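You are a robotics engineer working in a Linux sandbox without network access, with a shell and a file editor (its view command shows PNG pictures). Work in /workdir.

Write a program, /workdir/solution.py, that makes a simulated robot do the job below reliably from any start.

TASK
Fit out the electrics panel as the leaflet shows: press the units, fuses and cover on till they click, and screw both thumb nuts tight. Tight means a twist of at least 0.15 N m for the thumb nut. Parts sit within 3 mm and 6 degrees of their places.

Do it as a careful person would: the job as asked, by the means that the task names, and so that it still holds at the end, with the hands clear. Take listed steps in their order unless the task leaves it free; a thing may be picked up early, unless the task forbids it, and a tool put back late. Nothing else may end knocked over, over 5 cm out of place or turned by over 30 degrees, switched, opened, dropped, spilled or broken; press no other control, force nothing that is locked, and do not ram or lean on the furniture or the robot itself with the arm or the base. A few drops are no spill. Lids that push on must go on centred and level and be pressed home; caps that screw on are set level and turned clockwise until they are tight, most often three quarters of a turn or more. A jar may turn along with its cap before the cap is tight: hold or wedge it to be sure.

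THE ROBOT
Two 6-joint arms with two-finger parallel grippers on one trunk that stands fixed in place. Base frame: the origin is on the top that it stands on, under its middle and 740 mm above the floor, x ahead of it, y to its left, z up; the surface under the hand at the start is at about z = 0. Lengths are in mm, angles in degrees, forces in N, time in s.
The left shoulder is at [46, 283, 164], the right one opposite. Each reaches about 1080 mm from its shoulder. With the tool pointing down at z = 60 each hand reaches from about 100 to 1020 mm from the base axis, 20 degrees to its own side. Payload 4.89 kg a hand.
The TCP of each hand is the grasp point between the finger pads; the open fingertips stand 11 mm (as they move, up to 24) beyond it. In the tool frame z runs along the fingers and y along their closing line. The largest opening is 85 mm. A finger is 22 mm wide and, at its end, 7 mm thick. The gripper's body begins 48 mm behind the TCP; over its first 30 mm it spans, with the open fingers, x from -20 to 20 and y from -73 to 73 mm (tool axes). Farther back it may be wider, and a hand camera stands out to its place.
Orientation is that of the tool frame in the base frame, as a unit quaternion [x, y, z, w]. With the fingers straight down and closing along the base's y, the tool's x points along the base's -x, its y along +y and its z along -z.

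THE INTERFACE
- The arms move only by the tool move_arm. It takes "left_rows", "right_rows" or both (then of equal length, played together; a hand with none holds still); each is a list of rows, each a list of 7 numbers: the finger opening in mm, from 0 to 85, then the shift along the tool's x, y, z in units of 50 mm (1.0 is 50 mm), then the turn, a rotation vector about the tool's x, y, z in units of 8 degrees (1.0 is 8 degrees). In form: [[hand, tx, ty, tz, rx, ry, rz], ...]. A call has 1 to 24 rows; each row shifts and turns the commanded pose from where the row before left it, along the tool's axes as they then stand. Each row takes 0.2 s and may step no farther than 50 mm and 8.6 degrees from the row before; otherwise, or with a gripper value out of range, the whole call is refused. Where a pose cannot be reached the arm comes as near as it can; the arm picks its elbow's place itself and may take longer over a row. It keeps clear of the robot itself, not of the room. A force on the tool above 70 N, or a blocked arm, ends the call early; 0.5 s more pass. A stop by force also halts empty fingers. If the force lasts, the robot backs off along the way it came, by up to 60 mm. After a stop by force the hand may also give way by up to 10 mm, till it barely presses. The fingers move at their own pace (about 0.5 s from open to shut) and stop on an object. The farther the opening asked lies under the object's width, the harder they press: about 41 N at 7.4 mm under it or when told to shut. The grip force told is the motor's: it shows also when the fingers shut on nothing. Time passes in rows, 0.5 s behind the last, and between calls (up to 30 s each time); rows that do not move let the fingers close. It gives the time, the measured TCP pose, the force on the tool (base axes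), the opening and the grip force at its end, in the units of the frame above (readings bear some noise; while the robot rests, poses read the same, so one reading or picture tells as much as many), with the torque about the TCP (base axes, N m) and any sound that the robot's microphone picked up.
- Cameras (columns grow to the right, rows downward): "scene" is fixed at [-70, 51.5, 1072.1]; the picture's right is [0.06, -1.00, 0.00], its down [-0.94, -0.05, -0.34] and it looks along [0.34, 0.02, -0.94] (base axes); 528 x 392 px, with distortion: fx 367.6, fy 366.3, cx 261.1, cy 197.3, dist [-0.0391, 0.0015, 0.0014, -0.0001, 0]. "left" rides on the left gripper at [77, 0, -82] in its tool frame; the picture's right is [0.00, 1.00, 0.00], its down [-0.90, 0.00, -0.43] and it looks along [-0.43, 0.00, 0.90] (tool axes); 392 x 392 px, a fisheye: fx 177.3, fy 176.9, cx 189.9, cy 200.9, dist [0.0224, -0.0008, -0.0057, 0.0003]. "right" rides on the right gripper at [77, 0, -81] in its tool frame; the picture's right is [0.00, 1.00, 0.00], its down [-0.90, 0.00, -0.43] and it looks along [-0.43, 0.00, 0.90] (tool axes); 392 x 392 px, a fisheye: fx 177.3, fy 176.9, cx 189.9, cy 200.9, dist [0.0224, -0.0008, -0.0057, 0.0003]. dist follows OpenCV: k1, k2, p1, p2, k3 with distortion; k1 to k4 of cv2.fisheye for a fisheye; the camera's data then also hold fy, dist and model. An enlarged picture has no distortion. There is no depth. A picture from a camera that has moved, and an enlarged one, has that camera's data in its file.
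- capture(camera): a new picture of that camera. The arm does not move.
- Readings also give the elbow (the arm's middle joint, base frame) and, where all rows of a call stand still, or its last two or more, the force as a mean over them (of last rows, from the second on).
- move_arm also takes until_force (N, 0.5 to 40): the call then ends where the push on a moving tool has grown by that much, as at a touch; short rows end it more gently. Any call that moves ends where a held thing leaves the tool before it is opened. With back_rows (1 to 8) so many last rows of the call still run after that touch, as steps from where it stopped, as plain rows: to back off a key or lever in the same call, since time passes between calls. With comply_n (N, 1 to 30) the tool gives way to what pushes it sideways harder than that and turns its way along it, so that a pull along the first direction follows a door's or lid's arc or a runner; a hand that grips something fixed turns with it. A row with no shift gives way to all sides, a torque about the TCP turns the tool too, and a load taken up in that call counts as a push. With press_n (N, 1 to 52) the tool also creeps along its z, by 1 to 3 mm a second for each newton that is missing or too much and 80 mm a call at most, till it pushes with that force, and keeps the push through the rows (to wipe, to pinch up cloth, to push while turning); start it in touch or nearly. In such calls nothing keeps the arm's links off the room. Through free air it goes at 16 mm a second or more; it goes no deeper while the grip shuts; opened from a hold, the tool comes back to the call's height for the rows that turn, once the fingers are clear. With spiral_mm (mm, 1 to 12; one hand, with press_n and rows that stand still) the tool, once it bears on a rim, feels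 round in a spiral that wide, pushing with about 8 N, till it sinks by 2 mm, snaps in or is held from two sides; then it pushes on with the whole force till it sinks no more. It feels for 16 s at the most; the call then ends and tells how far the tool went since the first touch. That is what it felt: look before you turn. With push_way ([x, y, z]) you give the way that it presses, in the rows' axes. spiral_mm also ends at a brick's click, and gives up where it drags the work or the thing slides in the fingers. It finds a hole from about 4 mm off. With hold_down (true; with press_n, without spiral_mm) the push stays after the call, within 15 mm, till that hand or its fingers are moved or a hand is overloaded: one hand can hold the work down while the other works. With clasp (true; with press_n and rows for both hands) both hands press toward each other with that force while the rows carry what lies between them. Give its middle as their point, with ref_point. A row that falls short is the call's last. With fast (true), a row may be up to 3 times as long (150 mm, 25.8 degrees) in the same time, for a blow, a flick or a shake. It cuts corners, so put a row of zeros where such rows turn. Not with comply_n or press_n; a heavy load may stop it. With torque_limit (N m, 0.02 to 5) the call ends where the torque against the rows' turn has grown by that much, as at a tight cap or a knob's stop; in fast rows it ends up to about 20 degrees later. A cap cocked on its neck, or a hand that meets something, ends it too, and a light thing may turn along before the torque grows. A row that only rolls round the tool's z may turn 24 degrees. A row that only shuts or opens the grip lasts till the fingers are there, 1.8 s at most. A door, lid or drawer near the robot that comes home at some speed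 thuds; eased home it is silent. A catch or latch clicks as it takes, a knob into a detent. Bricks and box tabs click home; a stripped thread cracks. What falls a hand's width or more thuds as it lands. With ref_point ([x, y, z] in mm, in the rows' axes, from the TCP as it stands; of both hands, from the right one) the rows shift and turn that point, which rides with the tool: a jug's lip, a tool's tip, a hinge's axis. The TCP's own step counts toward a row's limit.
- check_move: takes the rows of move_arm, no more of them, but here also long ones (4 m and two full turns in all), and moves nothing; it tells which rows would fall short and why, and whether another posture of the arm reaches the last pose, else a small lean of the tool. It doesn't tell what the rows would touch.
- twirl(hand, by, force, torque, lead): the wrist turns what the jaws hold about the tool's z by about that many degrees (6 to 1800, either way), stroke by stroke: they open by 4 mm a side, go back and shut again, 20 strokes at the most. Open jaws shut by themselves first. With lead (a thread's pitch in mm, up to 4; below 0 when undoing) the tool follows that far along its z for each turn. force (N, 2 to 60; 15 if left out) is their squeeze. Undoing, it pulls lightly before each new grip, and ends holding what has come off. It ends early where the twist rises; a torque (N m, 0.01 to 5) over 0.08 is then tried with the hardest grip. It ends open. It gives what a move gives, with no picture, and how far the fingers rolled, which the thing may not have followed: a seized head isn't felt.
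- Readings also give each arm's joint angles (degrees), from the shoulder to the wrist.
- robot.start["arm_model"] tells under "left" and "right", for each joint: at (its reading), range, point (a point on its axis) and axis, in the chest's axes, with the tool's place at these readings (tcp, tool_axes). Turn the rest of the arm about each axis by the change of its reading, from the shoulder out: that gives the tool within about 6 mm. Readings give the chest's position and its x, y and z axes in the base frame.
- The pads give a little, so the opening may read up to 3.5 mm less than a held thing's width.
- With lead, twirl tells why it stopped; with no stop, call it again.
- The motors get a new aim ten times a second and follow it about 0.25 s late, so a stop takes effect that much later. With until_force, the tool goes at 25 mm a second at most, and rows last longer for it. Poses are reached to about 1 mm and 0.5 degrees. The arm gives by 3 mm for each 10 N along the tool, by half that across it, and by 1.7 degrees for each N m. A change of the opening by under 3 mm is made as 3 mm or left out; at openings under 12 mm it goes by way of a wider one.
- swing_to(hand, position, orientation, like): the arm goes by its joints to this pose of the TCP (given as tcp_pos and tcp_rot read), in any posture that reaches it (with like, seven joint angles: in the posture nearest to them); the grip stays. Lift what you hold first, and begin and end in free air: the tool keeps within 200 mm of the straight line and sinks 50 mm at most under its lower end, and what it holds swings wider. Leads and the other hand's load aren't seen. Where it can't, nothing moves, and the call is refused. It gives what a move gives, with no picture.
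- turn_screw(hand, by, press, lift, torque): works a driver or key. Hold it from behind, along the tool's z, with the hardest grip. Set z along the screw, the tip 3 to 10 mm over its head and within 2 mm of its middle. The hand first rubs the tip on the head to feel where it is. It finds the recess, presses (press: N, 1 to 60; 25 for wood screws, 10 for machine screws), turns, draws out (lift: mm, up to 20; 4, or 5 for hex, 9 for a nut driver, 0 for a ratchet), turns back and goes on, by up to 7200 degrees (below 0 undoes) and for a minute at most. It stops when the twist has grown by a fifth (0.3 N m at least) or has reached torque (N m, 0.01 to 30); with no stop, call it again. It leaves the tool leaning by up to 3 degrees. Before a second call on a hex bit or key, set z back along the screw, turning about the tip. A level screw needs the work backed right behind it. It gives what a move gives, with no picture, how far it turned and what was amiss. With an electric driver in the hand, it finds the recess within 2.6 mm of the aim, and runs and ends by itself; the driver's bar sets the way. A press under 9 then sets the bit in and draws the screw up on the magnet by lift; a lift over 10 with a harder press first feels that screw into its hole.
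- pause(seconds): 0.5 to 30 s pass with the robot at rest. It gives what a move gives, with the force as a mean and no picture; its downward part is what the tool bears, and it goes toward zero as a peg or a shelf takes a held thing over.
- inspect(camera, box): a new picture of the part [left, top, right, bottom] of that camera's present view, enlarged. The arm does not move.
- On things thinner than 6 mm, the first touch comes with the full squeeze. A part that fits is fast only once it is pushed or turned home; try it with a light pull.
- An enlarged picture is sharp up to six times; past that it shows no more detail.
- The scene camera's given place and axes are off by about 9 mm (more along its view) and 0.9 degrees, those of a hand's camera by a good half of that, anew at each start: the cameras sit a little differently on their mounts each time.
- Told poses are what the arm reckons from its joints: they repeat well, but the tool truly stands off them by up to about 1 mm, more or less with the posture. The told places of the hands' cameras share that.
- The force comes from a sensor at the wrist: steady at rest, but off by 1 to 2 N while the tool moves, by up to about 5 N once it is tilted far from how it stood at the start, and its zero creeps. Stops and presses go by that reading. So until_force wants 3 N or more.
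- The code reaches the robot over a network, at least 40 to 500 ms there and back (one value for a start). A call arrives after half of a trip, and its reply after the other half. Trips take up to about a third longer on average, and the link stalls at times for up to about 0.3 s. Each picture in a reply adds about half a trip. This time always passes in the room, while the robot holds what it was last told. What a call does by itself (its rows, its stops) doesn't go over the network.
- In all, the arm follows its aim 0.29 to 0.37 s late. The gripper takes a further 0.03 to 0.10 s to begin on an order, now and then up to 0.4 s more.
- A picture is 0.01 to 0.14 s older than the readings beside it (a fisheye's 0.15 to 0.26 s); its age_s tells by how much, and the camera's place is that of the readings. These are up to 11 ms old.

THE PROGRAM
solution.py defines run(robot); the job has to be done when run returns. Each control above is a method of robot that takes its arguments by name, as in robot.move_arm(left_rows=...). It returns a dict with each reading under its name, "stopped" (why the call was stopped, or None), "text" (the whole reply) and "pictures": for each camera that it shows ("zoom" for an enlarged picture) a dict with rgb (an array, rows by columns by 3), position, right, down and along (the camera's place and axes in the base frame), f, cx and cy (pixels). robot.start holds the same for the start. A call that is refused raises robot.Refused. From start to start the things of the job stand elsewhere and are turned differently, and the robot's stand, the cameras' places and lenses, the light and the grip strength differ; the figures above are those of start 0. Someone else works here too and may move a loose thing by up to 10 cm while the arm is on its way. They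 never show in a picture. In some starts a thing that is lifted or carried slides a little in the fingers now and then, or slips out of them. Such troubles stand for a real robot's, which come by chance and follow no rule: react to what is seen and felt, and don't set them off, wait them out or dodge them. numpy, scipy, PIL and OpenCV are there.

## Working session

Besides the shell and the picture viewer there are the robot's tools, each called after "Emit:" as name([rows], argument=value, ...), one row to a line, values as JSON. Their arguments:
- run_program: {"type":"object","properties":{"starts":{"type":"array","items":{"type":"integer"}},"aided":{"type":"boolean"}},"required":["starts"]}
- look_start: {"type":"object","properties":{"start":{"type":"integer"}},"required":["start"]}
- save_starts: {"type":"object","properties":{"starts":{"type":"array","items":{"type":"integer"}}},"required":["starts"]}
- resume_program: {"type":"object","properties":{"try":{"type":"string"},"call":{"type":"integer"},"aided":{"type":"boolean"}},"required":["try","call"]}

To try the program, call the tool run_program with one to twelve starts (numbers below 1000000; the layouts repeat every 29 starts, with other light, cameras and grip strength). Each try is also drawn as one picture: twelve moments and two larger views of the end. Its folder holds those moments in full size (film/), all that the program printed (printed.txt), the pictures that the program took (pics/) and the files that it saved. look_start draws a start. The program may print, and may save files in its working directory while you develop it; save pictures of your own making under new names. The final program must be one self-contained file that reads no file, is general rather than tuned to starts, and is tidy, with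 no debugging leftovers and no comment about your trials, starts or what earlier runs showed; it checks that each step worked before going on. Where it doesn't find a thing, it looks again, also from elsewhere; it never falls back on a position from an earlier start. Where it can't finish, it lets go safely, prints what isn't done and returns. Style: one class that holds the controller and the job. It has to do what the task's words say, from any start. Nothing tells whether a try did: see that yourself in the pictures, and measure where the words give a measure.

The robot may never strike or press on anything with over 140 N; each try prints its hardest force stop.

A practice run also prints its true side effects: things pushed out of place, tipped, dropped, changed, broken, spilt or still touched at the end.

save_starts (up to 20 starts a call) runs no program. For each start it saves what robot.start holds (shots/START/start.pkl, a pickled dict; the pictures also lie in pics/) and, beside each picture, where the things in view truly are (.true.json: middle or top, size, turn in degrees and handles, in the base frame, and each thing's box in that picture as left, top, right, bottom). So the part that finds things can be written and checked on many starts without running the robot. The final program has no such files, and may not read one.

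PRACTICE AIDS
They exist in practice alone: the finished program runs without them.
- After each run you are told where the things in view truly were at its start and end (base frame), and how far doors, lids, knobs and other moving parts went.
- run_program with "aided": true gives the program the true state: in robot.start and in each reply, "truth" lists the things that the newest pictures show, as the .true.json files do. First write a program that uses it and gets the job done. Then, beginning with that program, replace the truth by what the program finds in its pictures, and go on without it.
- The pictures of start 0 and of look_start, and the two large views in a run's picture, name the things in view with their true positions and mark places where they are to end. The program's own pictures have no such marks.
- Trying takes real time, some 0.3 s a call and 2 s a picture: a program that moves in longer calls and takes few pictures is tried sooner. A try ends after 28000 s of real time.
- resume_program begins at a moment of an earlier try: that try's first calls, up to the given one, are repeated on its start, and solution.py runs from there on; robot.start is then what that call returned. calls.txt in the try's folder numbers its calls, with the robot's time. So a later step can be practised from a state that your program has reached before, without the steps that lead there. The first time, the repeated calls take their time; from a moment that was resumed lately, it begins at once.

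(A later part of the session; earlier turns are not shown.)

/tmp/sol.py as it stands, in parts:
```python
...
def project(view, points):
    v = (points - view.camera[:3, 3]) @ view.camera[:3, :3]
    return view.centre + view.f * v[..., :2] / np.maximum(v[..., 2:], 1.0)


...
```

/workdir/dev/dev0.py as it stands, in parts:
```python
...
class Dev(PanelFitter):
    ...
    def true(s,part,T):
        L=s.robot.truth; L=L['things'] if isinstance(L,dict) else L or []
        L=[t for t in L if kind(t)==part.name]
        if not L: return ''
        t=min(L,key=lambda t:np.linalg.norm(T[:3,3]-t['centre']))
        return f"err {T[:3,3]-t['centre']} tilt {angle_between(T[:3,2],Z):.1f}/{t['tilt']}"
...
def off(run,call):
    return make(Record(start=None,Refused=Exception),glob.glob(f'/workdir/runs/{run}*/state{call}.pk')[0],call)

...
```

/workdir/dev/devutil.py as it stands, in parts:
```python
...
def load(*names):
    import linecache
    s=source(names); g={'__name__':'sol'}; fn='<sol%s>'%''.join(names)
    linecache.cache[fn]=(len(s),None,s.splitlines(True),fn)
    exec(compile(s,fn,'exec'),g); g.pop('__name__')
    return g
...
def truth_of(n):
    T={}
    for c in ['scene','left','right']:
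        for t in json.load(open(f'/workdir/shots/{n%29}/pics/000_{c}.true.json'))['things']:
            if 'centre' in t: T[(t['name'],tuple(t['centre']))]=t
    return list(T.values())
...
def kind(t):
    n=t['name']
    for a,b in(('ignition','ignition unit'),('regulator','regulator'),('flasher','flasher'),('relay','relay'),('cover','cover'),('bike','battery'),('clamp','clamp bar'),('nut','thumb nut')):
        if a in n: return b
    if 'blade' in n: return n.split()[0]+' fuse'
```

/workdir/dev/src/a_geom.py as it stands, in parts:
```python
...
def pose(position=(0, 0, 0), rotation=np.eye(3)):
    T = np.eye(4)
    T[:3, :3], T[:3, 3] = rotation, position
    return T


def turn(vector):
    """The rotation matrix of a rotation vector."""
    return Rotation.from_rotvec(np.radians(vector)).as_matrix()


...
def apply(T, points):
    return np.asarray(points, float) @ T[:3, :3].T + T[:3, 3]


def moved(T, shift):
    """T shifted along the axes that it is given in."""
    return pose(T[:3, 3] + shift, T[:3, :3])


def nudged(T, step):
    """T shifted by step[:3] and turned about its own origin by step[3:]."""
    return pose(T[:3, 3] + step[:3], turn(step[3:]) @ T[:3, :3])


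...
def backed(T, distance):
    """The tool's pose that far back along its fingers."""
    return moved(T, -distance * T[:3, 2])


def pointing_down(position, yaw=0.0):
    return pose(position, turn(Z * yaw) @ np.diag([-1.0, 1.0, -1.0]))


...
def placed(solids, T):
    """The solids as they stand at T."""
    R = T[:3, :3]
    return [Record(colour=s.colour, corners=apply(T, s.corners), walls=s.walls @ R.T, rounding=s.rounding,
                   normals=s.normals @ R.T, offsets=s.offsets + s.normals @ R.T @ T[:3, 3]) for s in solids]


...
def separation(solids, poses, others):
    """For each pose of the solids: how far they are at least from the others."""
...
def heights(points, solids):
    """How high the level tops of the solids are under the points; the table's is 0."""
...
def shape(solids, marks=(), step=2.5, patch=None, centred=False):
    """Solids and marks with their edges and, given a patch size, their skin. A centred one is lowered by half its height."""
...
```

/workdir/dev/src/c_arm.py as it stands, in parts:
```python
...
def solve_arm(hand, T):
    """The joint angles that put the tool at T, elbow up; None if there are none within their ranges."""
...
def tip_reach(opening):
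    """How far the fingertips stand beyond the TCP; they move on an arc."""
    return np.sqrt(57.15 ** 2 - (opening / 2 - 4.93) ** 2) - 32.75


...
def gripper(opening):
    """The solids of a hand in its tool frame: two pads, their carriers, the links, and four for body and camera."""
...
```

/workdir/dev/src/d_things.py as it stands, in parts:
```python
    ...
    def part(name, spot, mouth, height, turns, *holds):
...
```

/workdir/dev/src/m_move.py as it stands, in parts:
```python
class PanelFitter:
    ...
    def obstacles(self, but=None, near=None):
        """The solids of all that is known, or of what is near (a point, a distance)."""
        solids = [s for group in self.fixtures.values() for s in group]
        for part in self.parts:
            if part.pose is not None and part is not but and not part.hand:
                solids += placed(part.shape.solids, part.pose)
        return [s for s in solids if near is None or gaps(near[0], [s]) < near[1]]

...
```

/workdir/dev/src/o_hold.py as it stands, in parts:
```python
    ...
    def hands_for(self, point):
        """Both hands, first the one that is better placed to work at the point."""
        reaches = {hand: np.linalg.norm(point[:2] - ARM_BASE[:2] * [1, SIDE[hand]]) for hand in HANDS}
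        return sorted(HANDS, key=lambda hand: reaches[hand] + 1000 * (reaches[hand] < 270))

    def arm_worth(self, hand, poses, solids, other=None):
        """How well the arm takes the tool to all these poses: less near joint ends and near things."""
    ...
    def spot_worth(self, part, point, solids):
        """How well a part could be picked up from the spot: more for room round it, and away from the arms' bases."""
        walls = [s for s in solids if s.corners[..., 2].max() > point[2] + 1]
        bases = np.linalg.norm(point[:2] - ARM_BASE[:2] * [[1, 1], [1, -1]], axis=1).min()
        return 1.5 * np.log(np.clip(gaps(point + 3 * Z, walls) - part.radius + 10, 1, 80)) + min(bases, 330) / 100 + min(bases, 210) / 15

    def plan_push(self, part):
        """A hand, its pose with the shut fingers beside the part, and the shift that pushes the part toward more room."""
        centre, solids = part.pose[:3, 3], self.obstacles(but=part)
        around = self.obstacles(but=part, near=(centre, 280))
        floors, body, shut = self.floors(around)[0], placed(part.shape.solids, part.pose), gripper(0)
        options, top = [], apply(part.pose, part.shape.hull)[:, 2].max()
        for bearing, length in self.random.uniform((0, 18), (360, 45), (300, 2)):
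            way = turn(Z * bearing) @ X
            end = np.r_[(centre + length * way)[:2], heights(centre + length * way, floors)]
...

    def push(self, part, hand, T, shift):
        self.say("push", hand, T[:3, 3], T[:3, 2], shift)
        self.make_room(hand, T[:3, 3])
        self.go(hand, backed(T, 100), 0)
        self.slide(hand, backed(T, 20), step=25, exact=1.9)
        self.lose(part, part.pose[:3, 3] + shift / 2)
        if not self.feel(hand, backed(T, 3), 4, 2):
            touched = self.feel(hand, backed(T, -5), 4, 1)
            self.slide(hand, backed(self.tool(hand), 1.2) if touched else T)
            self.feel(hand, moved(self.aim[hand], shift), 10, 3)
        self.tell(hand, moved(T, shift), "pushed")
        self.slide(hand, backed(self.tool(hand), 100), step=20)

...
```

```bash
cd /workdir; cat dev/src/n_look.py; cat dev/dev0.py; cat dev/t_all.py; cat dev/lg.sh
```

```text
    def vantages(self, hand, point, radius, count, part):
        """Tool poses from which the hand's camera sees a ball round the point from different sides."""
        options = []
        for yaw, bearing, slant, farther in itertools.product(range(0, 360, 30), (0, -50, 50, -95, 95), (28, 12), (0, 80)):
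            way = turn(Z * (yaw + bearing)) @ turn(Y * -slant) @ Z
            T = self.camera_at(hand, point + (225 + radius / 2 + farther) * way, yaw)
            q = solve_arm(hand, T)
            if q is not None:
                aside = angle_between(-way, (T @ self.mount[hand])[:3, 2]) + radius / 3
                options.append((T, q, way, slant / 4 - farther / 10 - 2 * max(aside - 45, 0)))
        if not options:
            return []
        poses, joints, ways, merits = (np.array(column) for column in zip(*options))
        merits += self.random.normal(0, 8 * misses_at(part, point), len(merits))
        merits[self.room(hand, joints, hand_balls(85), self.obstacles(), self.joints(OTHER[hand])) < 24] = -np.inf
        ring = point + np.c_[outline(6) * min(radius * 0.6, 25), np.full(6, 5)]
        tall = [s for s in self.obstacles(but=part) if s.corners[..., 2].max() > 60]
        chosen, last, spread = [], self.joints(hand), np.full(len(poses), 42.0)
        while len(chosen) < count:
            worth = merits + spread - np.abs((joints - last) * JOINT_SWING).max(1) / (30 if chosen else 60)
            best = worth.argmax()
            if worth[best] < -60:
                break
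            eye = (poses[best] @ self.mount[hand])[:3, 3]
            merits[best] = -np.inf
            if np.mean(hidden(ring, eye, tall) | shaded(ring, eye, *self.arms_in_view(hand, joints[best]))) < 0.3:
                chosen.append(poses[best])
                last, spread = joints[best], np.minimum(spread, angle_between(ways, ways[best]))
        return chosen

    def tour(self, hand, point, radius, part):
        """Takes the hand to up to three vantages of a ball round the point, and yields at each."""
        self.make_room(hand, point)
        for T in self.vantages(hand, point, radius, 3, part):
            try:
                self.go(hand, T, 85, exact=1.9)
            except RuntimeError:
                self.trouble()
                continue
            yield

    def survey(self):
        """Pictures of the whole table from above. Each further survey takes them from somewhat other places."""
        views, shift = [], self.random.uniform(-30, 30, 3) * self.surveyed
        self.surveyed = True
        for hand, place in STATIONS:
            under = np.array([*place, 0.0])
            self.make_room(hand, under)
            self.go(hand, self.camera_at(hand, under + 400 * Z + shift, 0), 85, exact=1.9)
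            views += [self.look(hand, under + [30, aside, 0], 175) for aside in (-135, 135)]
        return views

    def panel_views(self, hand, panel):
        """Pairs of pictures of the panel, with the hand turned differently for each."""
        self.make_room(hand, panel[:3, 3])
        pairs = []
        for yaw, ahead, aside in ((-75, -25, 120), (-15, -70, -50), (25, -70, 40), (95, -5, -120)):
            place = apply(panel, (ahead, -aside * SIDE[hand], 300))
            self.go(hand, self.camera_at(hand, place, -yaw * SIDE[hand]), 85, exact=1.9)
            pairs.append([self.look(hand, apply(panel, spot), 95) for spot in PANEL_SPOTS])
        return pairs

    def sights(self, views, point, radius, blur, solids=(), size=96):
        """The sights of the point in those views that show it."""
        views = [view for view in views if in_picture(view, project(view, point), -radius * view.f / 900)]
        sights = [sight(view, self.cast[view.hand], point, radius, blur, solids, size) for view in views]
        return [s for s in sights if s.shown > 0.15]

    def find_fixture(self, model, views, middle, spread, solids):
        """Where a big thing that stands level is, within the spread (x, y, yaw) of the middle."""
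        point = middle + model.hull.mean(0)
        sights = self.sights(views, point, max(spread) + max(model.size) / 2 + 30, 5, solids, 144)
        poses = np.array([pose(middle + [x, y, 0], turn(Z * yaw))
                          for x, y, yaw in self.random.uniform(-1, 1, (500, 3)) * spread])
        scale = coverage(model.skin, poses, sights)[1].mean() * np.mean([s.shown for s in sights] or 0) + 1000

        def merit(some):
            astray = (np.abs(np.c_[some[:, :2, 3] - middle[:2], turn_of(some)[:, 2]]) - spread).clip(0).sum(1)
            return coverage(model.skin, some, sights)[0] / scale + 2 * likeness(model.sketch, some, sights) - astray / 10

        poses, merits = climb(merit, poses, (16, 16, 0, 0, 0, 3), (24, 16, 10, 8, 6, 4, 4, 3, 3), self.random)
        return poses[0], merits[0]

    def calibrate(self, hand, panel, pairs):
        """Finds from the pairs of views how the hand's camera truly sits, and the panel as this arm reckons it."""
        seen = []
        for views in pairs:
            sights = [s for view, spot in zip(views, PANEL_SPOTS)
                      for s in self.sights([view], apply(panel, spot), 105, 1.5, size=144)]
            poses = jittered(panel[None].repeat(300, 0), (8, 8, 8, 0.2, 0.2, 1.5), self.random)
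            poses, _ = climb(lambda some: coverage(PANEL.skin, some, sights)[0], poses, (2.5, 2.5, 4, 0.3, 0.3, 0.8),
                             (12, 8, 6, 4, 4, 3, 3, 3), self.random)
            T, borne = fit_edges(PANEL, poses[0], views, (2.5, 2, 1.5, 1, 1, 0.8), play=0.05, slack=(30,) * 6)
            if borne > 0.4:
                seen.append((views[0].tool, inverse(views[0].camera) @ T))
        if len(seen) < 3:
            raise RuntimeError(f"the {hand} camera did not make out the panel")

        def unpack(x):
            return nudged(self.told_mount[hand], x[:6]), pose((x[6], x[7], 0), turn(Z * x[8]))

        def misses(x):
            mount, T = unpack(x)
            return np.concatenate([difference(tool @ mount @ there, T) / ([0.6] * 3 + [0.12] * 3) for tool, there in seen]
                                  + [x[:6] / ([8] * 3 + [0.7] * 3)] + [(apply(mount @ there, tips) - tips).ravel() / 0.15 for there in pads])

        pads, tips = [], np.array([[0, 30, 10], [0, -30, 10]])
        x = least_squares(misses, np.r_[np.zeros(6), panel[:2, 3], turn_of(panel)[2]]).x
        self.mount[hand] = unpack(x)[0]
        for opening in (66, 50):
            self.grip(hand, opening)
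            self.rest(hand)
            view = self.look(hand, self.tool(hand)[:3, 3], 48)
            view.screens = []
            T, borne = self.refit(pad_shape(self.opening(hand)), view.tool, view, 1.2, (2, 2, 2, 0.3, 0.3, 0.3))
            self.say("pads", hand, round(borne, 2), difference(inverse(view.tool) @ T, np.eye(4)))
            if borne > 0.5:
                pads.append(inverse(view.camera) @ T)
        self.mount[hand], self.panel[hand] = unpack(least_squares(misses, x).x)

    def refit(self, model, T, view, reach, slack):
        """Fits a shape that is nearly at T to one view. The slack is along the axes of the tool that took it."""
        shifts = np.vstack([np.zeros(2), outline(6) * 1.4 * reach]) @ view.camera[:3, :2].T
        fits = [fit_edges(model, T, [view], reach * np.array([1.4, 1, 0.8, 0.6, 0.5]), 0.05, slack, view.tool[:3, :3], moved(T, shift))
                for shift in shifts]
        return max(fits, key=lambda fit: fit[1] - 0.004 * np.sum((difference(fit[0], T)[:3] / max(slack[:3])) ** 2))

    def settled(self, model, poses, ground):
        """The poses raised or lowered till the shape rests on the ground."""
        points = model.hull[::len(model.hull) // 60 + 1] @ poses[:, :3, :3].transpose(0, 2, 1) + poses[:, None, :3, 3]
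        result = poses.copy()
        result[:, 2, 3] -= (points[..., 2] - heights(points, ground)).min(1)
        return result

    def guesses(self, model, point, spread, count):
        """Ways in which a part may lie near the point: mostly on one of its faces, else leaning."""
        faces = np.array([turn(v) for v in ((0, 0, 0), (0, 0, 0), (180, 0, 0), (90, 0, 0), (-90, 0, 0), (0, 90, 0), (0, -90, 0))])
        leans = self.random.normal(0, 25, (count, 3)) * (self.random.random((count, 1)) < 0.6)
        poses = np.tile(pose(point), (count, 1, 1))
        poses[:, :3, :3] = (turn(Z * self.random.uniform(0, 360, (count, 1))) @ turn(leans)
                            @ faces[self.random.integers(len(faces), size=count)])
        poses[:, :2, 3] += self.random.normal(0, spread / 2, (count, 2))
        return poses

    def search(self, part, views, point, spread, fine):
        """The pose near the point that best explains the views, and how well it does (0 to 1)."""
        model, radius = part.shape, part.radius
        solids = self.obstacles(but=part, near=(point, 250))
        ground = [s for s in solids if gaps(point, [s]) < radius + spread + 10 and s.corners[..., 2].max() < point[2] + radius]
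        screens = [s for s in solids if COLOURS.index(s.colour) not in GROUND]
        sights = self.sights(views, point, 1.25 * radius + spread + 5, radius / 14, screens)
        if not sights:
            return None, 0.0
        scale = len(sights) * np.prod(model.size) ** (2 / 3)

        homes = [] if part.home is None else [self.panel[views[0].hand] @ part.home]
        homes = [T for T in homes if np.linalg.norm(T[:3, 3] - point) < radius]

        def merit(poses):
            hovering = np.abs(poses[:, 2, 3] - self.settled(model, poses, ground)[:, 2, 3])
            for T in homes:
                hovering = np.minimum(hovering, np.linalg.norm(poses[:, :3, 3] - T[:3, 3], axis=1))
            return coverage(model.skin, poses, sights)[0] / scale + 1.5 * likeness(model.sketch, poses, sights) - 0.2 * np.log1p((hovering / (4 + radius / 8)) ** 2)

        poses = np.array([*self.settled(model, self.guesses(model, point, spread, 700), ground), *homes * 3])
        step = radius / 10 + spread / 5
        poses, merits = climb(merit, poses, (step, step, step, 14, 14, 14), (70, 50, 40, 30, 24, 20, 16, 16), self.random)
        if not fine:
            sunk = np.mean(gaps(apply(poses[0], model.skin.points), screens) < 0)
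            colour = np.divide(*coverage(model.skin, poses[:1], sights))[0]
            return poses[0], 0.6 * colour + likeness(model.sketch, poses[:1], sights)[0] - sunk
        views = [Record(**{**vars(view), "screens": view.screens + screens}) for view in views]
        reaches = np.array([3, 2.2, 1.6, 1.2, 1, 0.8]) * np.clip(radius / 25, 0.6, 1.4)
        poses, borne = map(np.array, zip(*[fit_edges(model, T, views, reaches) for T in distinct(part, poses)[:5] + homes]))
        best = np.argmax(borne + 0.3 * merit(poses))
        colour = np.divide(*coverage(model.skin, poses, sights))[best]
        return poses[best], min(borne[best] + 0.5 * colour, 2.4 * borne[best], 0.8 + 2 * colour)

    def in_work_area(self, points):
        """Which points lie on the mat and within the robot's reach, not behind the basket or the leaflet."""
        x, y, _ = apply(inverse(self.panel["right"]), points).T
        return (points[:, 0] > 20) & (y > -540) & (y < 560) & (x < np.where(np.abs(y) < 140, 185, 330))

    def blobs(self, part, views):
        """Places where the views show a patch of about the part's size and colour, the clearest first."""
        skin, solids, size = part.shape.skin, self.obstacles(but=part), np.sort(part.shape.size)
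        areas = np.bincount(skin.colours, np.linalg.norm(skin.facing, axis=1))
        floors = [s for s in solids if s.corners[..., 2].max() < 60]
        found = []
        for view, colour in itertools.product(views, np.flatnonzero(areas > 0.2 * areas.sum())):
            eye, shown = view.camera[:3, 3], evidence(view, self.cast[view.hand])[colour].clip(0)
            for s in solids[len(ROOM):] + view.screens:
                corners = s.corners.reshape(-1, 3)
                alike = s.colour == COLOURS[colour] or corners[:, 2].max() > 80 or {s.colour, COLOURS[colour]} == {"dark", "light"}
                if alike and apply(inverse(view.camera), corners)[:, 2].min() > 20:
                    cv2.fillConvexPoly(shown, cv2.convexHull(project(view, corners).astype(np.int32)), 0)
            sigma = np.sqrt(size[1] * size[2]) / 3 * view.f / eye[2]
            response = cv2.GaussianBlur(shown, (0, 0), sigma) - cv2.GaussianBlur(shown, (0, 0), 2 * sigma)
            peaks = np.argwhere((response > 0.04) & (response == cv2.dilate(response, np.ones((9, 9)))))
            rays = np.c_[(peaks[:, ::-1] - view.centre) / view.f, np.ones(len(peaks))] @ view.camera[:3, :3].T
            points = eye + rays * (10 - eye[2]) / rays[:, 2:]
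            points = eye + rays * (heights(points, floors)[:, None] + (size[0] + size[1]) / 4 - eye[2]) / rays[:, 2:]
            fine = self.in_work_area(points) & ~shaded(points, eye, *view.arms) & (gaps(points, solids) > -3)
            fine &= ~hidden(points, eye, self.fixtures["basket"] + self.fixtures["leaflet"], 3.0)
            found += zip(response[tuple(peaks[fine].T)], points[fine])
        places = []
        for _, point in sorted(found, key=lambda blob: -blob[0]):
            if all(np.linalg.norm(point - other) > 0.7 * part.radius + 4 for other in places):
                places.append(point)
        return places

    def spot_parts(self, views):
        """Finds roughly how the missing parts lie, the large ones first so that nothing small is seen in them."""
        for part in sorted(self.parts, key=lambda part: -np.sort(part.shape.size)[1:].prod()):
            if part.pose is None:
                best = 0.3
                for point in self.blobs(part, views)[:5]:
                    T, quality = self.search(part, views, point, 3 + part.radius / 4, fine=False)
                    quality -= 0.2 * misses_at(part, point)
                    if quality > best:
                        best, part.pose, part.examined = quality, T, False
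                self.note_spot(part, best)

    def place_fixtures(self, views, panel):
        """Enters the panel with its board, and the leaflet and the basket that stand by it."""
        solids = placed(PANEL.solids + BOARD, panel)
        leaflet, _ = self.find_fixture(LEAFLET_FOOT, views, apply(panel, (166, 10, 0)), (16, 70, 4), solids)
        basket, _ = self.find_fixture(BASKET, views, apply(panel, (0, 530, 0)), (120, 60, 6), solids)
        self.fixtures.update(unseen=[], panel=solids, leaflet=placed(LEAFLET, leaflet), basket=placed(BASKET.solids, basket))

    def explore(self):
        """Finds the panel and what stands round it, calibrates both cameras on it, and finds the parts."""
        views = self.survey()
        self.cast = {hand: colour_cast([view for view in views if view.hand == hand]) for hand in HANDS}
        panel, quality = self.find_fixture(PLATE, views, np.array([340.0, -20, 0]), (110, 220, 20), STAND)
        self.say("plate", panel[:2, 3], round(quality, 2))
        if quality < 0.8:
            raise RuntimeError("the panel was not found")
        self.place_fixtures(views, panel)
        for hand in ("right", "left"):
            self.calibrate(hand, panel, self.panel_views(hand, panel))
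        for view in views:
            view.camera = view.tool @ self.mount[view.hand]
        self.place_fixtures(views, between(self.panel["left"], self.panel["right"], 0.5))
        self.keep(views)
        self.spot_parts(views)

    def find_again(self, part):
        """Looks for a part round where it was last, and if that fails for all loose parts all over the table."""
        point, part.last_at = part.last_at, None
        if point is not None:
            hand = self.hands_for(point)[0]
            self.spot_parts([self.look(hand, point, 150) for _ in self.tour(hand, point, 150, part)])
        if part.pose is None:
            views = self.survey()
            for other in self.parts:
                if not other.fitted:
                    other.pose = None
            self.spot_parts(views)
        if part.pose is None:
            raise RuntimeError("it is nowhere to be seen")
import sys,re,traceback
sys.path.insert(0,'/workdir/dev')
from devutil import *
G=load(); G.pop("run"); globals().update(G)
np.set_printoptions(suppress=True,precision=1,linewidth=200)
class Dev(PanelFitter):
    quiet=False; shots=0
    def say(s,*a): print(f"[{s.robot.calls} {s.reading['clock']:.0f}s]",*a,flush=True,file=open('log.txt','a'))
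    def true(s,part,T):
        L=s.robot.truth; L=L['things'] if isinstance(L,dict) else L or []
        L=[t for t in L if kind(t)==part.name]
        if not L: return ''
        t=min(L,key=lambda t:np.linalg.norm(T[:3,3]-t['centre']))
        return f"err {T[:3,3]-t['centre']} tilt {angle_between(T[:3,2],Z):.1f}/{t['tilt']}"
    def snap(s,tag,items,view):
        s.shots+=1; cv2.imwrite(f'v{s.shots:03d}_{tag}.jpg',draw(G,items,view)[:,:,::-1])
    def note(s,tag,part,view,T,borne):
        was=view.tool@part.in_hand if part.hand==view.hand else part.pose; d=difference(T,was); R=view.tool[:3,:3]
        s.say(tag,part.name,view.hand,f'b{borne:.2f}',d[:3]@R,d[3:]@R,s.true(part,T),f'v{s.shots+1}'); s.snap(tag,[(part.shape,T)],view)
    def note_panel(s,view,seat,T,borne):
        d=difference(T@seat,s.panel[view.hand]@seat); s.say('panel',f'b{borne:.2f}',d[:3],d[3:],f'v{s.shots+1}'); s.snap('panel',[(PANEL,T)],view)
    def tell(s,hand,T,tag=''):
        r=s.reading; s.say(tag,'off',difference(s.tool(hand),T),'F',s.force(hand),'M',r[hand+'_ft_torque'],'op',s.opening(hand),[l.split('; the commanded')[0].split('hand): ')[-1] for l in r['text'].split('\n') if not re.match(r'(left|right|chest)[_ ]|clock|.*stops so far',l)])
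    def state(s):
        return dict(mount=s.mount,told_mount=s.told_mount,lens=s.lens,cast=s.cast,panel=s.panel,fixtures=s.fixtures,aim=s.aim,jaws=s.jaws,reading={k:v for k,v in s.reading.items() if k not in('pictures','truth')},
            parts=[{k:v for k,v in vars(p).items() if k not in('shape','holds')} for p in s.parts])
    def save(s,tag=''):
        pickle.dump(s.state(),open(f'state{s.robot.calls}.pk','wb')); s.say('saved',tag)
    def trouble(s):
        e=sys.exc_info()[1]; s.say('TROUBLE',repr(e)[:200],'|',' '.join(f.name for f in traceback.extract_tb(e.__traceback__)[1:]),s.reading.get('heard') or '')
        if not isinstance(e,RuntimeError): s.say(traceback.format_exc()[-600:])
        s.troubles=getattr(s,'troubles',0)+1
        if s.troubles>s.patience: raise SystemExit('too many troubles')
    patience=8
    def call(s,control,**a):
        r=PanelFitter.call(s,control,**a)
        if r['stopped'] and 'as was asked' not in r['stopped'] and control!='twirl' or r.get('heard') and 'snap' not in r['heard']: s.say('STOP',r['stopped'],r.get('heard'),[f.name for f in traceback.extract_stack()[-6:-2]])
        return r
    def in_reach(s,hand,T):
        step = inverse(s.aim[hand]) @ T
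        t=s.robot.check_move(**{hand + "_rows": [np.r_[s.jaws[hand], step[:3, 3] / 50, turn_of(step) / 8].tolist()]})["text"]
        if "fall short" in t: s.say('GUARD',t[:260].replace('\n',' '),T[:3,3],T[:3,2],T[:3,0])
        return "fall short" not in t
    def note_spot(s,part,q):
        if part.pose is None: s.say('spot',part.name,'NONE'); return
        L=[t for t in s.robot.ever.values() if kind(t)==part.name]; e=min([np.linalg.norm(part.pose[:3,3]-t['centre']) for t in L],default=-1)
        if e>8 or q<0.45 or part.misses or part.picks: s.say('spot',part.name,round(q,2),part.pose[:3,3],f'err {e:.0f}')
    def note_exam(s,part,views,T,q):
        if T is None: s.say('exam',part.name,'NONE'); return
        s.say('exam',part.name,views[0].hand,f'q{q:.2f}',T[:3,3].round(),s.true(part,T),f'v{s.shots+1}'); s.shots+=1
        cv2.imwrite(f'v{s.shots:03d}_exam.jpg',np.hstack([draw(G,[(part.shape,T)],v) for v in views])[:,:,::-1])
    def keep(s,views):
        if s.robot.ever and start_number()<58:
            pickle.dump(dict(survey=[Record(**{**vars(v),'tones':{}}) for v in views],truth=list(s.robot.ever.values()),told=s.told_mount,mount=s.mount,panel=s.panel),open(f'/workdir/data2/{start_number()}.pkl','wb'))
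def make(robot,state=None,calls=0):
    r=Spy(robot); r.calls=calls
    if state is None: return Dev(r)
    S=pickle.load(open(state,'rb')); j=Dev.__new__(Dev); j.robot=r; j.reading=robot.start; j.random=np.random.default_rng(0); j.parts=new_parts(); j.held={h:None for h in HANDS}; j.surveyed=True; j.clicked=False
    for p,d in zip(j.parts,S.pop('parts')):
        vars(p).update({k:v for k,v in d.items() if k in('pose','hand','in_hand','fitted','hold','examined','last_at','misses','picks','passes','snags','worked_from','tight')})
        if p.hand: j.held[p.hand]=p; p.hold.least=getattr(p.hold,'least',p.hold.width)
    vars(j).update(S)
    for p in j.parts: j.limit_bites(p)
    if robot.start: j.reading=robot.start
    return j
def off(run,call):
    return make(Record(start=None,Refused=Exception),glob.glob(f'/workdir/runs/{run}*/state{call}.pk')[0],call)

def go_on(j,which=range(13)):
    all(j.fit(j.parts[i]) for i in which if not j.parts[i].fitted)
class Replay:
    """serves the recorded pictures of a run, by call number"""
    Refused=Exception
    def __init__(s,run):
        s.dir=glob.glob(f'/workdir/runs/{run}')[0]; s.n=int(s.dir.split('start')[-1]); s.start=pickle.load(open(f'/workdir/shots/{s.n}/start.pkl','rb'))
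    def view(s,j,k,hand,opening=85):
        p=json.load(open(f'{s.dir}/pics/{k:03d}_zoom.json')); p=p.get('camera',p) if 'f' not in p else p
        tool=camera_pose(p)@inverse(j.told_mount[hand])
        return Record(rgb=cv2.imread(f'{s.dir}/pics/{k:03d}_zoom.png')[:,:,::-1].copy(),f=p['f'],centre=np.array([p['cx'],p['cy']]),hand=hand,tool=tool,camera=tool@j.mount[hand],tones={},screens=placed(gripper(opening)[:-1],tool),arms=(np.zeros((1,3)),np.zeros(1)))
    def calls(s): return sorted(int(f[-12:-9]) for f in glob.glob(s.dir+'/pics/*_zoom.png'))
from dev0 import *
base=off('025_start5',477)
for n in map(int,sys.argv[1:]):
    T=truth_of(n); j=base; j.random=np.random.default_rng(0)
    py=[t for t in T if 'clamp' in t['name']][0]['centre'][1]-262; P=pose((363,py,0)); j.panel={h:P for h in HANDS}
    B=[b for k,b in pickle.load(open('baskets.pk','rb')).items() if k==n]
    tn=lambda t:t.get('turn',t.get('yaw'))
    bp=pose((*B[0]['centre'][:2],0),turn(Z*(tn(B[0])+90))) if B else pose((328,py+530,0))
    j.fixtures.update(panel=placed(PANEL.solids+BOARD,P),basket=placed(BASKET.solids,bp),leaflet=placed(LEAFLET,moved(P,(166,10,0))))
    used=set(); flat={}
    for i,p in enumerate(j.parts):
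        p.pose=None; p.fitted=False; p.snags=0
        L=[t for t in T if kind(t)==p.name and id(t) not in used]
        if not L or i<4 or i==8: continue
        t=L[0]; used.add(id(t)); c=np.array(t['centre'],float); flat[i]=t['tilt']
        if 'fuse' in p.name: p.pose=pose(c,turn(Z*(tn(t)-90))@turn(X*87.3))
        else: p.pose=pose(c,turn(Z*(tn(t)+90))@turn(X*(t['tilt'] if t['tilt']>80 else 0)))
    out=[]
    for i in (4,5,6,7,11,12):
        p=j.parts[i]
        if p.pose is None: out.append(f'{i} unseen'); continue
        keep=p.pose
        for flip in ((0,180) if i<8 else (0,)):
            p.pose=pose(keep[:3,3],turn(Z*flip)@keep[:3,:3]); hands=j.hands_for(keep[:3,3])
            plan=next(j.ways_to_pick(p,hands),None)
            if plan is None:
                o=j.in_the_way(p,hands)
                try: r=o.name if o else j.plan_push(p) and 'PUSH'
                except RuntimeError: r='NONE'
                out.append(f'{p.name[:3]}{flip} t{flat[i]} {r}')
            elif is_rough(plan.hold): out.append(f'{p.name[:3]}{flip} rough{plan.worth:.1f} g{plan.guard:.0f}')
        p.pose=None
    print(n,'' if B else 'nobasket','; '.join(out),flush=True)
cat /workdir/runs/$1*/log.txt | grep -v "${2:-miss\|saved}" | grep -v '^ *[~^]*$\|^  File\|^    \|Traceback' | sed 's/the force on the tool changed by as much as was asked/TOUCH/; s/the \(left\|right\) tool went since the first touch/went/; s/it sank and bears again, or is held from two sides/SANK/; s/  */ /g; s/\[ /[/g' | cut -c1-${3:-190}
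```

```bash
cd /workdir; ls shots | head -40 | tr '\n' ' '; ls data2; ls shots/9 shots/9/pics; python -c "
import json,glob
for n in (9,16):
    f=glob.glob(f'shots/{n}/pics/*scene*.true.json')[0]
    T=json.load(open(f)); T=T['things'] if isinstance(T,dict) else T
    for t in T: print(n,t['name'][:28],t.get('centre') or t.get('top'),t.get('size'),t.get('turn'),t.get('tilt'))
"; cat dev/devutil.py | head -60
```

```text
0 1 10 11 12 13 14 15 16 17 18 19 2 20 21 22 23 24 25 26 27 28 3 4 5 6 7 8 9 1.pkl
11.pkl
13.pkl
15.pkl
17.pkl
19.pkl
2.pkl
5.pkl
7.pkl
8.pkl
shots/9:
pics
start.pkl

shots/9/pics:
000_left.json
000_left.png
000_left.true.json
000_right.json
000_right.png
000_right.true.json
000_scene.json
000_scene.png
000_scene.true.json
9 bike battery [429.0, 243.0, 58.0] [113.0, 46.0, 91.0] None 0
9 battery clamp bar [298.0, 217.0, 26.0] [164.0, 18.0, 8.0] None 0
9 thumb nut [185.0, 31.0, 19.0] [23.0, 23.0, 14.0] None 0
9 thumb nut [180.0, 320.0, 19.0] [23.0, 23.0, 14.0] None 0
9 red blade fuse [126.0, 200.0, 3.0] [6.0, 19.0, 19.0] None 87
9 blue blade fuse [209.0, 232.0, 15.0] [6.0, 19.0, 19.0] None 87
9 green blade fuse [149.0, 35.0, 15.0] [6.0, 19.0, 19.0] None 87
9 fuse cover [230.0, -227.0, 25.0] [105.0, 35.0, 26.0] None 0
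9 ignition unit [437.0, -245.0, 24.0] [62.0, 24.0, 51.0] None 90
9 finned regulator [461.0, -342.0, 21.0] [46.0, 26.0, 43.0] None 76
9 starter relay [338.0, -292.0, 26.0] [28.0, 28.0, 37.0] None 90
9 flasher can [331.0, -385.0, 27.0] [30.0, 30.0, 43.0] None 90
9 electrics leaflet [576.0, -14.0, 133.0] [420.0, 193.0, 265.0] None 0
9 electrics panel [313.0, -45.0, 76.0] [290.0, 190.0, 128.0] None 0
9 blue work shirt [375.0, 494.0, 48.0] None None None
9 orange washing basket [353.0, 486.0, 43.0] [230.0, 300.0, 85.0] None 0
16 bike battery [520.0, 326.0, 23.0] [113.0, 46.0, 91.0] None 90
16 battery clamp bar [298.0, 267.0, 26.0] [164.0, 18.0, 8.0] None 0
16 thumb nut [101.0, 87.0, 7.0] [23.0, 23.0, 14.0] None 0
16 thumb nut [118.0, 139.0, 7.0] [23.0, 23.0, 14.0] None 0
16 red blade fuse [195.0, -65.0, 15.0] [6.0, 19.0, 19.0] None 87
16 blue blade fuse [222.0, 369.0, 15.0] [6.0, 19.0, 19.0] None 87
16 yellow blade fuse [212.0, 271.0, 15.0] [6.0, 19.0, 19.0] None 87
16 green blade fuse [152.0, 33.0, 15.0] [6.0, 19.0, 19.0] None 87
16 fuse cover [79.0, -155.0, 13.0] [105.0, 35.0, 26.0] None 0
16 ignition unit [435.0, -217.0, 24.0] [62.0, 24.0, 51.0] None 90
16 finned regulator [465.0, -284.0, 18.0] [46.0, 26.0, 43.0] None 56
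16 starter relay [339.0, -208.0, 26.0] [28.0, 28.0, 37.0] None 90
16 flasher can [307.0, -352.0, 27.0] [30.0, 30.0, 43.0] None 90
16 electrics leaflet [578.0, -22.0, 133.0] [420.0, 193.0, 265.0] None 0
import sys,pickle,glob,os,time,json
os.environ.setdefault('OMP_NUM_THREADS','1')
sys.path.insert(0,'/workdir/dev')
def source(names=()):
    return ''.join(open(f).read() for f in sorted(glob.glob('/workdir/dev/src/*.py')) if not names or f.split('/')[-1][0] in names)
def load(*names):
    import linecache
    s=source(names); g={'__name__':'sol'}; fn='<sol%s>'%''.join(names)
    linecache.cache[fn]=(len(s),None,s.splitlines(True),fn)
    exec(compile(s,fn,'exec'),g); g.pop('__name__')
    return g
def start_number(): return int(os.getcwd().split('start')[-1].split('_')[0])
def truth_of(n):
    T={}
    for c in ['scene','left','right']:
        for t in json.load(open(f'/workdir/shots/{n%29}/pics/000_{c}.true.json'))['things']:
            if 'centre' in t: T[(t['name'],tuple(t['centre']))]=t
    return list(T.values())
class Spy:
    """wraps the robot and keeps the newest truth"""
    def __init__(s,robot): s.r=robot; s.start=robot.start; s.Refused=robot.Refused; s.truth=None; s.calls=0; s.ever={}
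    def __getattr__(s,k):
        f=getattr(s.r,k)
        def g(**a):
            r=f(**a); s.calls+=1
            if r.get('truth'):
                s.truth=r['truth']; L=s.truth['things'] if isinstance(s.truth,dict) else s.truth
                for t in L:
                    if 'centre' in t: s.ever[(t['name'],)+(tuple(round(c/40) for c in t['centre']) if 'nut' in t['name'] else ())]=t
            return r
        return g
def offline(g,n):
    import numpy as np
    D=pickle.load(open(f'/workdir/data/{n}.pkl','rb')); j=g['PanelFitter'].__new__(g['PanelFitter'])
    j.random=np.random.default_rng(0); j.told_mount=D['told']; j.mount=dict(D['told']); j.panel={}; j.parts=g['new_parts'](); j.fixtures={'room':g['ROOM']+g['STAND']}
    j.cast={h:g['colour_cast']([v for v in D['survey'] if v.hand==h]) for h in g['HANDS']}
    D['all']=D['survey']+[v for h in D['cal'] for p in D['cal'][h] for v in p]+[v for t,V in D['close'] for v in V]
    f=f'/workdir/data/cal{n}.pk'
    if os.path.exists(f) and g.get('CAL',True):
        j.mount,j.panel=pickle.load(open(f,'rb'))
        for v in D['all']: v.camera=v.tool@j.mount[v.hand]
    return D,j
def offline2(g,n):
    import numpy as np
    if not os.path.exists(f'/workdir/data2/{n}.pkl'):
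        D,j=offline(g,n); D['survey']=[v for v in D['survey'] if v.f>150]; return D,j
    D=pickle.load(open(f'/workdir/data2/{n}.pkl','rb')); j=g['PanelFitter'].__new__(g['PanelFitter'])
    j.random=np.random.default_rng(0); j.told_mount=D['told']; j.mount=D['mount']; j.panel=D['panel']; j.parts=g['new_parts'](); j.fixtures={'room':g['ROOM']+g['STAND']}
    j.cast={h:g['colour_cast']([v for v in D['survey'] if v.hand==h]) for h in g['HANDS']}
    return D,j
def starts(): return sorted(int(os.path.basename(f)[:-4]) for f in glob.glob('/workdir/data/*.pkl'))
def draw(g,items,v,k=2):
    import cv2,numpy as np
    im=cv2.resize(v.rgb,None,fx=k,fy=k,interpolation=cv2.INTER_CUBIC)
    for model,T in items:
        for p in g['visible_edges'](model,T,v).uv: cv2.circle(im,tuple(np.round(((p+.5)*k-.5)*16).astype(int)),10*k,(255,0,255),-1,cv2.LINE_AA,4)
    return im

def kind(t):
    n=t['name']
```

```bash
cd /workdir/dev; python -c "
from devutil import *
B=pickle.load(open('baskets.pk','rb'))
print(sorted(B), B[9] if 9 in B else None)
for n in range(29):
    T=truth_of(n); b=[t for t in T if 'clamp' in t['name']][0]; p=[t for t in T if 'panel' in t['name']]; k=[t for t in T if 'basket' in t['name']]
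    print(n,b['centre'][:2],b.get('yaw'),p and p[0]['centre'][:2], k and (k[0]['centre'][:2],k[0].get('yaw')))
print(b)
"
```

```text
[0, 1, 2, 3, 4, 5, 6, 7, 8, 9, 10, 11, 12, 13, 14, 15, 16, 17, 19, 21, 28] {'name': 'orange washing basket', 'centre': [353.0, 486.0, 43.0], 'size': [230.0, 300.0, 85.0], 'yaw': -88.0, 'tilt': 0, 'foot_top_z': [0.0, 85.0], 'box': [384, 143, 391, 153]}
0 [348.0, 317.0] -90.0 [363.0, 55.0] []
1 [348.0, 317.0] -90.0 [363.0, 55.0] []
2 [348.0, 217.0] -90.0 [363.0, -45.0] []
3 [348.0, 117.0] -90.0 [363.0, -145.0] []
4 [348.0, 217.0] -90.0 [363.0, -45.0] []
5 [348.0, 317.0] -90.0 [] ([362.0, 556.0], -90.0)
6 [348.0, 217.0] -90.0 [363.0, -45.0] []
7 [348.0, 267.0] -90.0 [363.0, 5.0] []
8 [348.0, 217.0] -90.0 [363.0, -45.0] []
9 [298.0, 217.0] -90.0 [313.0, -45.0] ([353.0, 486.0], -88.0)
10 [348.0, 217.0] -90.0 [363.0, -45.0] []
11 [348.0, 217.0] -90.0 [363.0, -45.0] []
12 [348.0, 267.0] -90.0 [363.0, 5.0] []
13 [348.0, 317.0] -90.0 [363.0, 55.0] []
14 [348.0, 217.0] -90.0 [363.0, -45.0] []
15 [348.0, 217.0] -90.0 [363.0, -45.0] []
16 [298.0, 267.0] -90.0 [] []
17 [348.0, 217.0] -90.0 [363.0, -45.0] []
18 [348.0, 217.0] -90.0 [363.0, -45.0] []
19 [348.0, 317.0] -90.0 [363.0, 55.0] []
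20 [348.0, 217.0] -90.0 [363.0, -45.0] []
21 [348.0, 317.0] -90.0 [] ([278.0, 597.0], -89.0)
22 [348.0, 217.0] -90.0 [363.0, -45.0] []
23 [348.0, 117.0] -90.0 [363.0, -145.0] []
24 [348.0, 217.0] -90.0 [363.0, -45.0] []
25 [348.0, 317.0] -90.0 [363.0, 55.0] []
26 [348.0, 267.0] -90.0 [363.0, 5.0] []
27 [348.0, 217.0] -90.0 [363.0, -45.0] []
28 [348.0, 317.0] -90.0 [] ([326.0, 570.0], -103.0)
{'name': 'battery clamp bar', 'centre': [348.0, 317.0, 26.0], 'size': [164.0, 18.0, 8.0], 'yaw': -90.0, 'tilt': 0, 'foot_top_z': [22.0, 30.0], 'box': [311, 77, 361, 106]}
```

```bash
cd /workdir/dev; sed -i "s/py=\[t for t in T if 'clamp' in t\['name'\]\]\[0\]\['centre'\]\[1\]-262; P=pose((363,py,0))/px,py=np.add([t for t in T if 'clamp' in t['name']][0]['centre'][:2],(15,-262)); P=pose((px,py,0))/" t_all.py; python -c "
import pickle
B=pickle.load(open('baskets.pk','rb'))
for n in sorted(B): print(n,B[n]['centre'],B[n]['yaw'])
"; time python t_all.py 9 16 12 14; ls ../shots/18/pics ../looks 2>/dev/null | head -20; ls /workdir
```

```text
0 [407.0, 581.0, 43.0] -94.0
1 [359.0, 579.0, 43.0] -87.0
2 [318.0, 483.0, 43.0] -94.0
3 [350.0, 380.0, 43.0] -87.0
4 [351.0, 482.0, 43.0] -90.0
5 [362.0, 556.0, 43.0] -90.0
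6 [316.0, 489.0, 43.0] -88.0
7 [308.0, 532.0, 43.0] -86.0
8 [342.0, 489.0, 43.0] -89.0
9 [353.0, 486.0, 43.0] -88.0
10 [357.0, 470.0, 43.0] -89.0
11 [319.0, 490.0, 43.0] -90.0
12 [401.0, 509.0, 43.0] -92.0
13 [328.0, 585.0, 43.0] -90.0
14 [328.0, 485.0, 43.0] -90.0
15 [319.0, 490.0, 43.0] -92.0
16 [305.0, 523.0, 43.0] -85.0
17 [322.0, 467.0, 43.0] -86.0
19 [317.0, 591.0, 43.0] -89.0
21 [278.0, 597.0, 43.0] -89.0
28 [326.0, 570.0, 43.0] -103.0
9  6 unseen
16  
12  blu0 rough-4.0 g8; blu180 rough-3.9 g2; yel0 t87 NONE; yel180 t87 NONE
14  red0 rough-0.8 g8; red180 rough-0.8 g8; blu0 t87 NONE; blu180 t87 NONE
../shots/18/pics:
000_left.json
000_left.png
000_left.true.json
000_right.json
000_right.png
000_right.true.json
000_scene.json
000_scene.png
000_scene.true.json
data
data2
dev
pics
runs
shots
solution.py
start0
real	1m13.293s
user	1m13.173s
sys	0m0.072s
```

```bash
cd /workdir/dev; python - <<'EOF'
import re
s=open('src/o_hold.py').read()
a=s.index('    def plan_push(self, part):'); b=s.index('    def push(self, part, hand, T, shift):')
new='''    def stances(self, point, solids):
        """Ways to stand the shut fingertips on the point, with the hand clear of the solids. The roomiest come first."""
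        leans = self.random.normal(0, 22, (2500, 3)) * [1, 1, 0]
        tools = np.array([nudged(pointing_down(point, self.random.uniform(0, 360)), np.r_[0, 0, 0, lean]) for lean in leans])
        tools[:, 2, 3] += 1.6 + np.abs(tools[:, 2, :2]) @ (11, 7.4)
        tools[:, :3, 3] -= tip_reach(0) * tools[:, :3, 2]
        room = np.minimum(separation(gripper(0), tools, GUARDED), separation(gripper(0)[4:], tools, solids))
        worth = room.clip(None, 12) / 8 - np.linalg.norm(leans, axis=1) / 30
        return tools[np.argsort(-worth)[:60]]

    def plan_push(self, part):
        """A hand, its pose with the shut fingers beside the part, and the shift that pushes the part toward more room."""
        centre, solids = part.pose[:3, 3], self.obstacles(but=part)
        around = self.obstacles(but=part, near=(centre, 280))
        floors, body, shut = self.floors(around)[0], placed(part.shape.solids, part.pose), gripper(0)
        top, level = apply(part.pose, part.shape.hull)[:, 2].max(), heights(centre, floors)
        options, stances = [], self.stances(np.r_[centre[:2], level], around)
        for bearing, length in self.random.uniform((0, 18), (360, 45), (300, 2)):
            way = turn(Z * bearing) @ X
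            end = np.r_[(centre + length * way)[:2], heights(centre + length * way, floors)]
            slid = np.array([moved(part.pose, step * way + Z) for step in np.linspace(4, length, 4)])
            ground = heights(centre + np.linspace(-part.radius - 15, length, 8)[:, None] * way, floors).max()
            if separation(part.shape.solids, slid, around).min() > -1 and ground < top - 4:
                worth = self.spot_worth(part, end, around) - length / 80
                for rank in self.random.integers(len(stances), size=30):
                    offset = self.random.uniform(-9, 9) * np.cross(Z, way)
                    cost = rank / 60 + np.linalg.norm(offset) / 8 + 0.5 * abs(stances[rank][:3, 0] @ way)
                    options.append((worth - cost, moved(stances[rank], offset + Z * (ground - level)), way, length))
        for _, T, way, length in sorted(options, key=lambda option: -option[0])[:2500]:
            tools = np.array([moved(T, step * way) for step in np.arange(-part.radius - 40, 50, 3)])
            apart = separation(shut[:4], tools, body)
            if apart[0] < 4 or apart.min() > -2.5:
                continue
            tools = tools[np.argmax(apart < 4) - 1:np.argmax(apart < -1) + int(length / 3) + 1]
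            swept = np.array([*tools[::-2], *(backed(tools[0], distance) for distance in (0, 10, 25, 50, 100))])
            if (separation(shut, swept, GUARDED).min() > 3 and separation(shut, swept[-5:], body).min() > 2
                    and separation(shut, swept, around).min() > 1.2):
                for hand in self.hands_for(centre):
                    if self.arm_worth(hand, swept[[0, -5, -1]], solids) > -np.inf:
                        return hand, tools[0], (tools[-1] - tools[0])[:3, 3]
        raise RuntimeError("no way was found to grasp it")

'''
open('src/o_hold.py','w').write(s[:a]+new+s[b:])
EOF
cat > t_one.py <<'EOF'
from dev0 import *
def setup(n,i,flip=0):
    j=off('025_start5',477); T=truth_of(n)
    px,py=np.add([t for t in T if 'clamp' in t['name']][0]['centre'][:2],(15,-262)); P=pose((px,py,0)); j.panel={h:P for h in HANDS}
    B=pickle.load(open('baskets.pk','rb')).get(n)
    bp=pose((*B['centre'][:2],0),turn(Z*(B['yaw']+90))) if B else pose((328,py+530,0))
    j.fixtures.update(panel=placed(PANEL.solids+BOARD,P),basket=placed(BASKET.solids,bp),leaflet=placed(LEAFLET,moved(P,(166,10,0))))
    for p in j.parts: p.pose=None; p.fitted=False; p.snags=0
    p=j.parts[i]; t=[t for t in T if kind(t)==p.name][0]
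    p.pose=pose(t['centre'],turn(Z*(t['yaw']-90+flip))@turn(X*87.3))
    return j,p
if __name__=='__main__':
  for n,i in ((12,6),(14,5),(18,6)):
    j,p=setup(n,i); t=time.time()
    c=p.pose[:3,3]; ar=j.obstacles(but=p,near=(c,280)); S=j.stances(np.r_[c[:2],0],ar)
    print(n,c,time.time()-t,np.minimum(separation(gripper(0),S,GUARDED),separation(gripper(0)[4:],S,ar))[[0,1,5,20,59]],S[0][:3,2]*10,S[0][:3,0]*10,[solve_arm(h,S[0]) for h in HANDS])
    try: h,T,sh=j.plan_push(p); print(h,T[:3,3],T[:3,2]*10,T[:3,0]*10,sh)
    except RuntimeError as e: print(e)
    print(time.time()-t)
EOF
python t_one.py
```

```text
12 [174. 419.   3.] 0.5122950077056885 [ 9.3  6.6 -2.4  3.5 -2.8] [-3.2  5.  -8.1] [ 9.3  0.1 -3.6] [None, array([  63.7,   50. ,   79.3,  149.8,   59.5, -105.8])]
right [170.7 382.8  29.1] [-2.8  4.7 -8.4] [ 8.8 -2.3 -4.2] [17.3 41.5  0. ]
4.065849781036377
14 [158. 368.   3.] 0.4974057674407959 [ 7.2  7.2  5.2  7.3 -1.2] [-1.4  6.1 -7.8] [ 5.9 -5.8 -5.6] [array([ 25.8, -15.4, 158. , 116. , 119.2, 161.9]), array([ 65.7,  44.1,  97. , 173.6,  67.8, -56.8])]
no way was found to grasp it
8.595302104949951
18 [159. 367.   3.] 0.5636935234069824 [8.3 6.5 6.5 5.4 4.5] [-1.4  6.1 -7.8] [ 5.9 -5.8 -5.6] [array([ 25.9, -15.1, 157.8, 116. , 119.1, 162. ]), array([ 65.6,  44. ,  97.2, 173.7,  67.7, -56.9])]
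no way was found to grasp it
7.680410385131836
```

```bash
cd /workdir/dev; ls ../runs/026_start14/pics | head; python - <<'EOF'
from dev0 import *
D=pickle.load(open('/workdir/data2/11.pkl','rb'))
j=off('025_start11',477) if glob.glob('/workdir/runs/025_start11/state477.pk') else None
B=pickle.load(open('baskets.pk','rb'))[11]
bp=pose((*B['centre'][:2],0),turn(Z*(B['yaw']+90)))
ims=[]
for v in D['survey'][3:6:2]:
    im=cv2.resize(v.rgb,None,fx=2,fy=2,interpolation=cv2.INTER_CUBIC)
    for p in project(v,apply(bp,BASKET.solids[0].corners.reshape(-1,3))): cv2.circle(im,tuple((p*2).astype(int)),3,(255,0,255),-1)
    ims.append(im)
cv2.imwrite('/tmp/a.png',np.hstack(ims)[:,:,::-1])
EOF
```

```text
000_left.json
000_left.png
000_right.json
000_right.png
000_scene.json
000_scene.png
```

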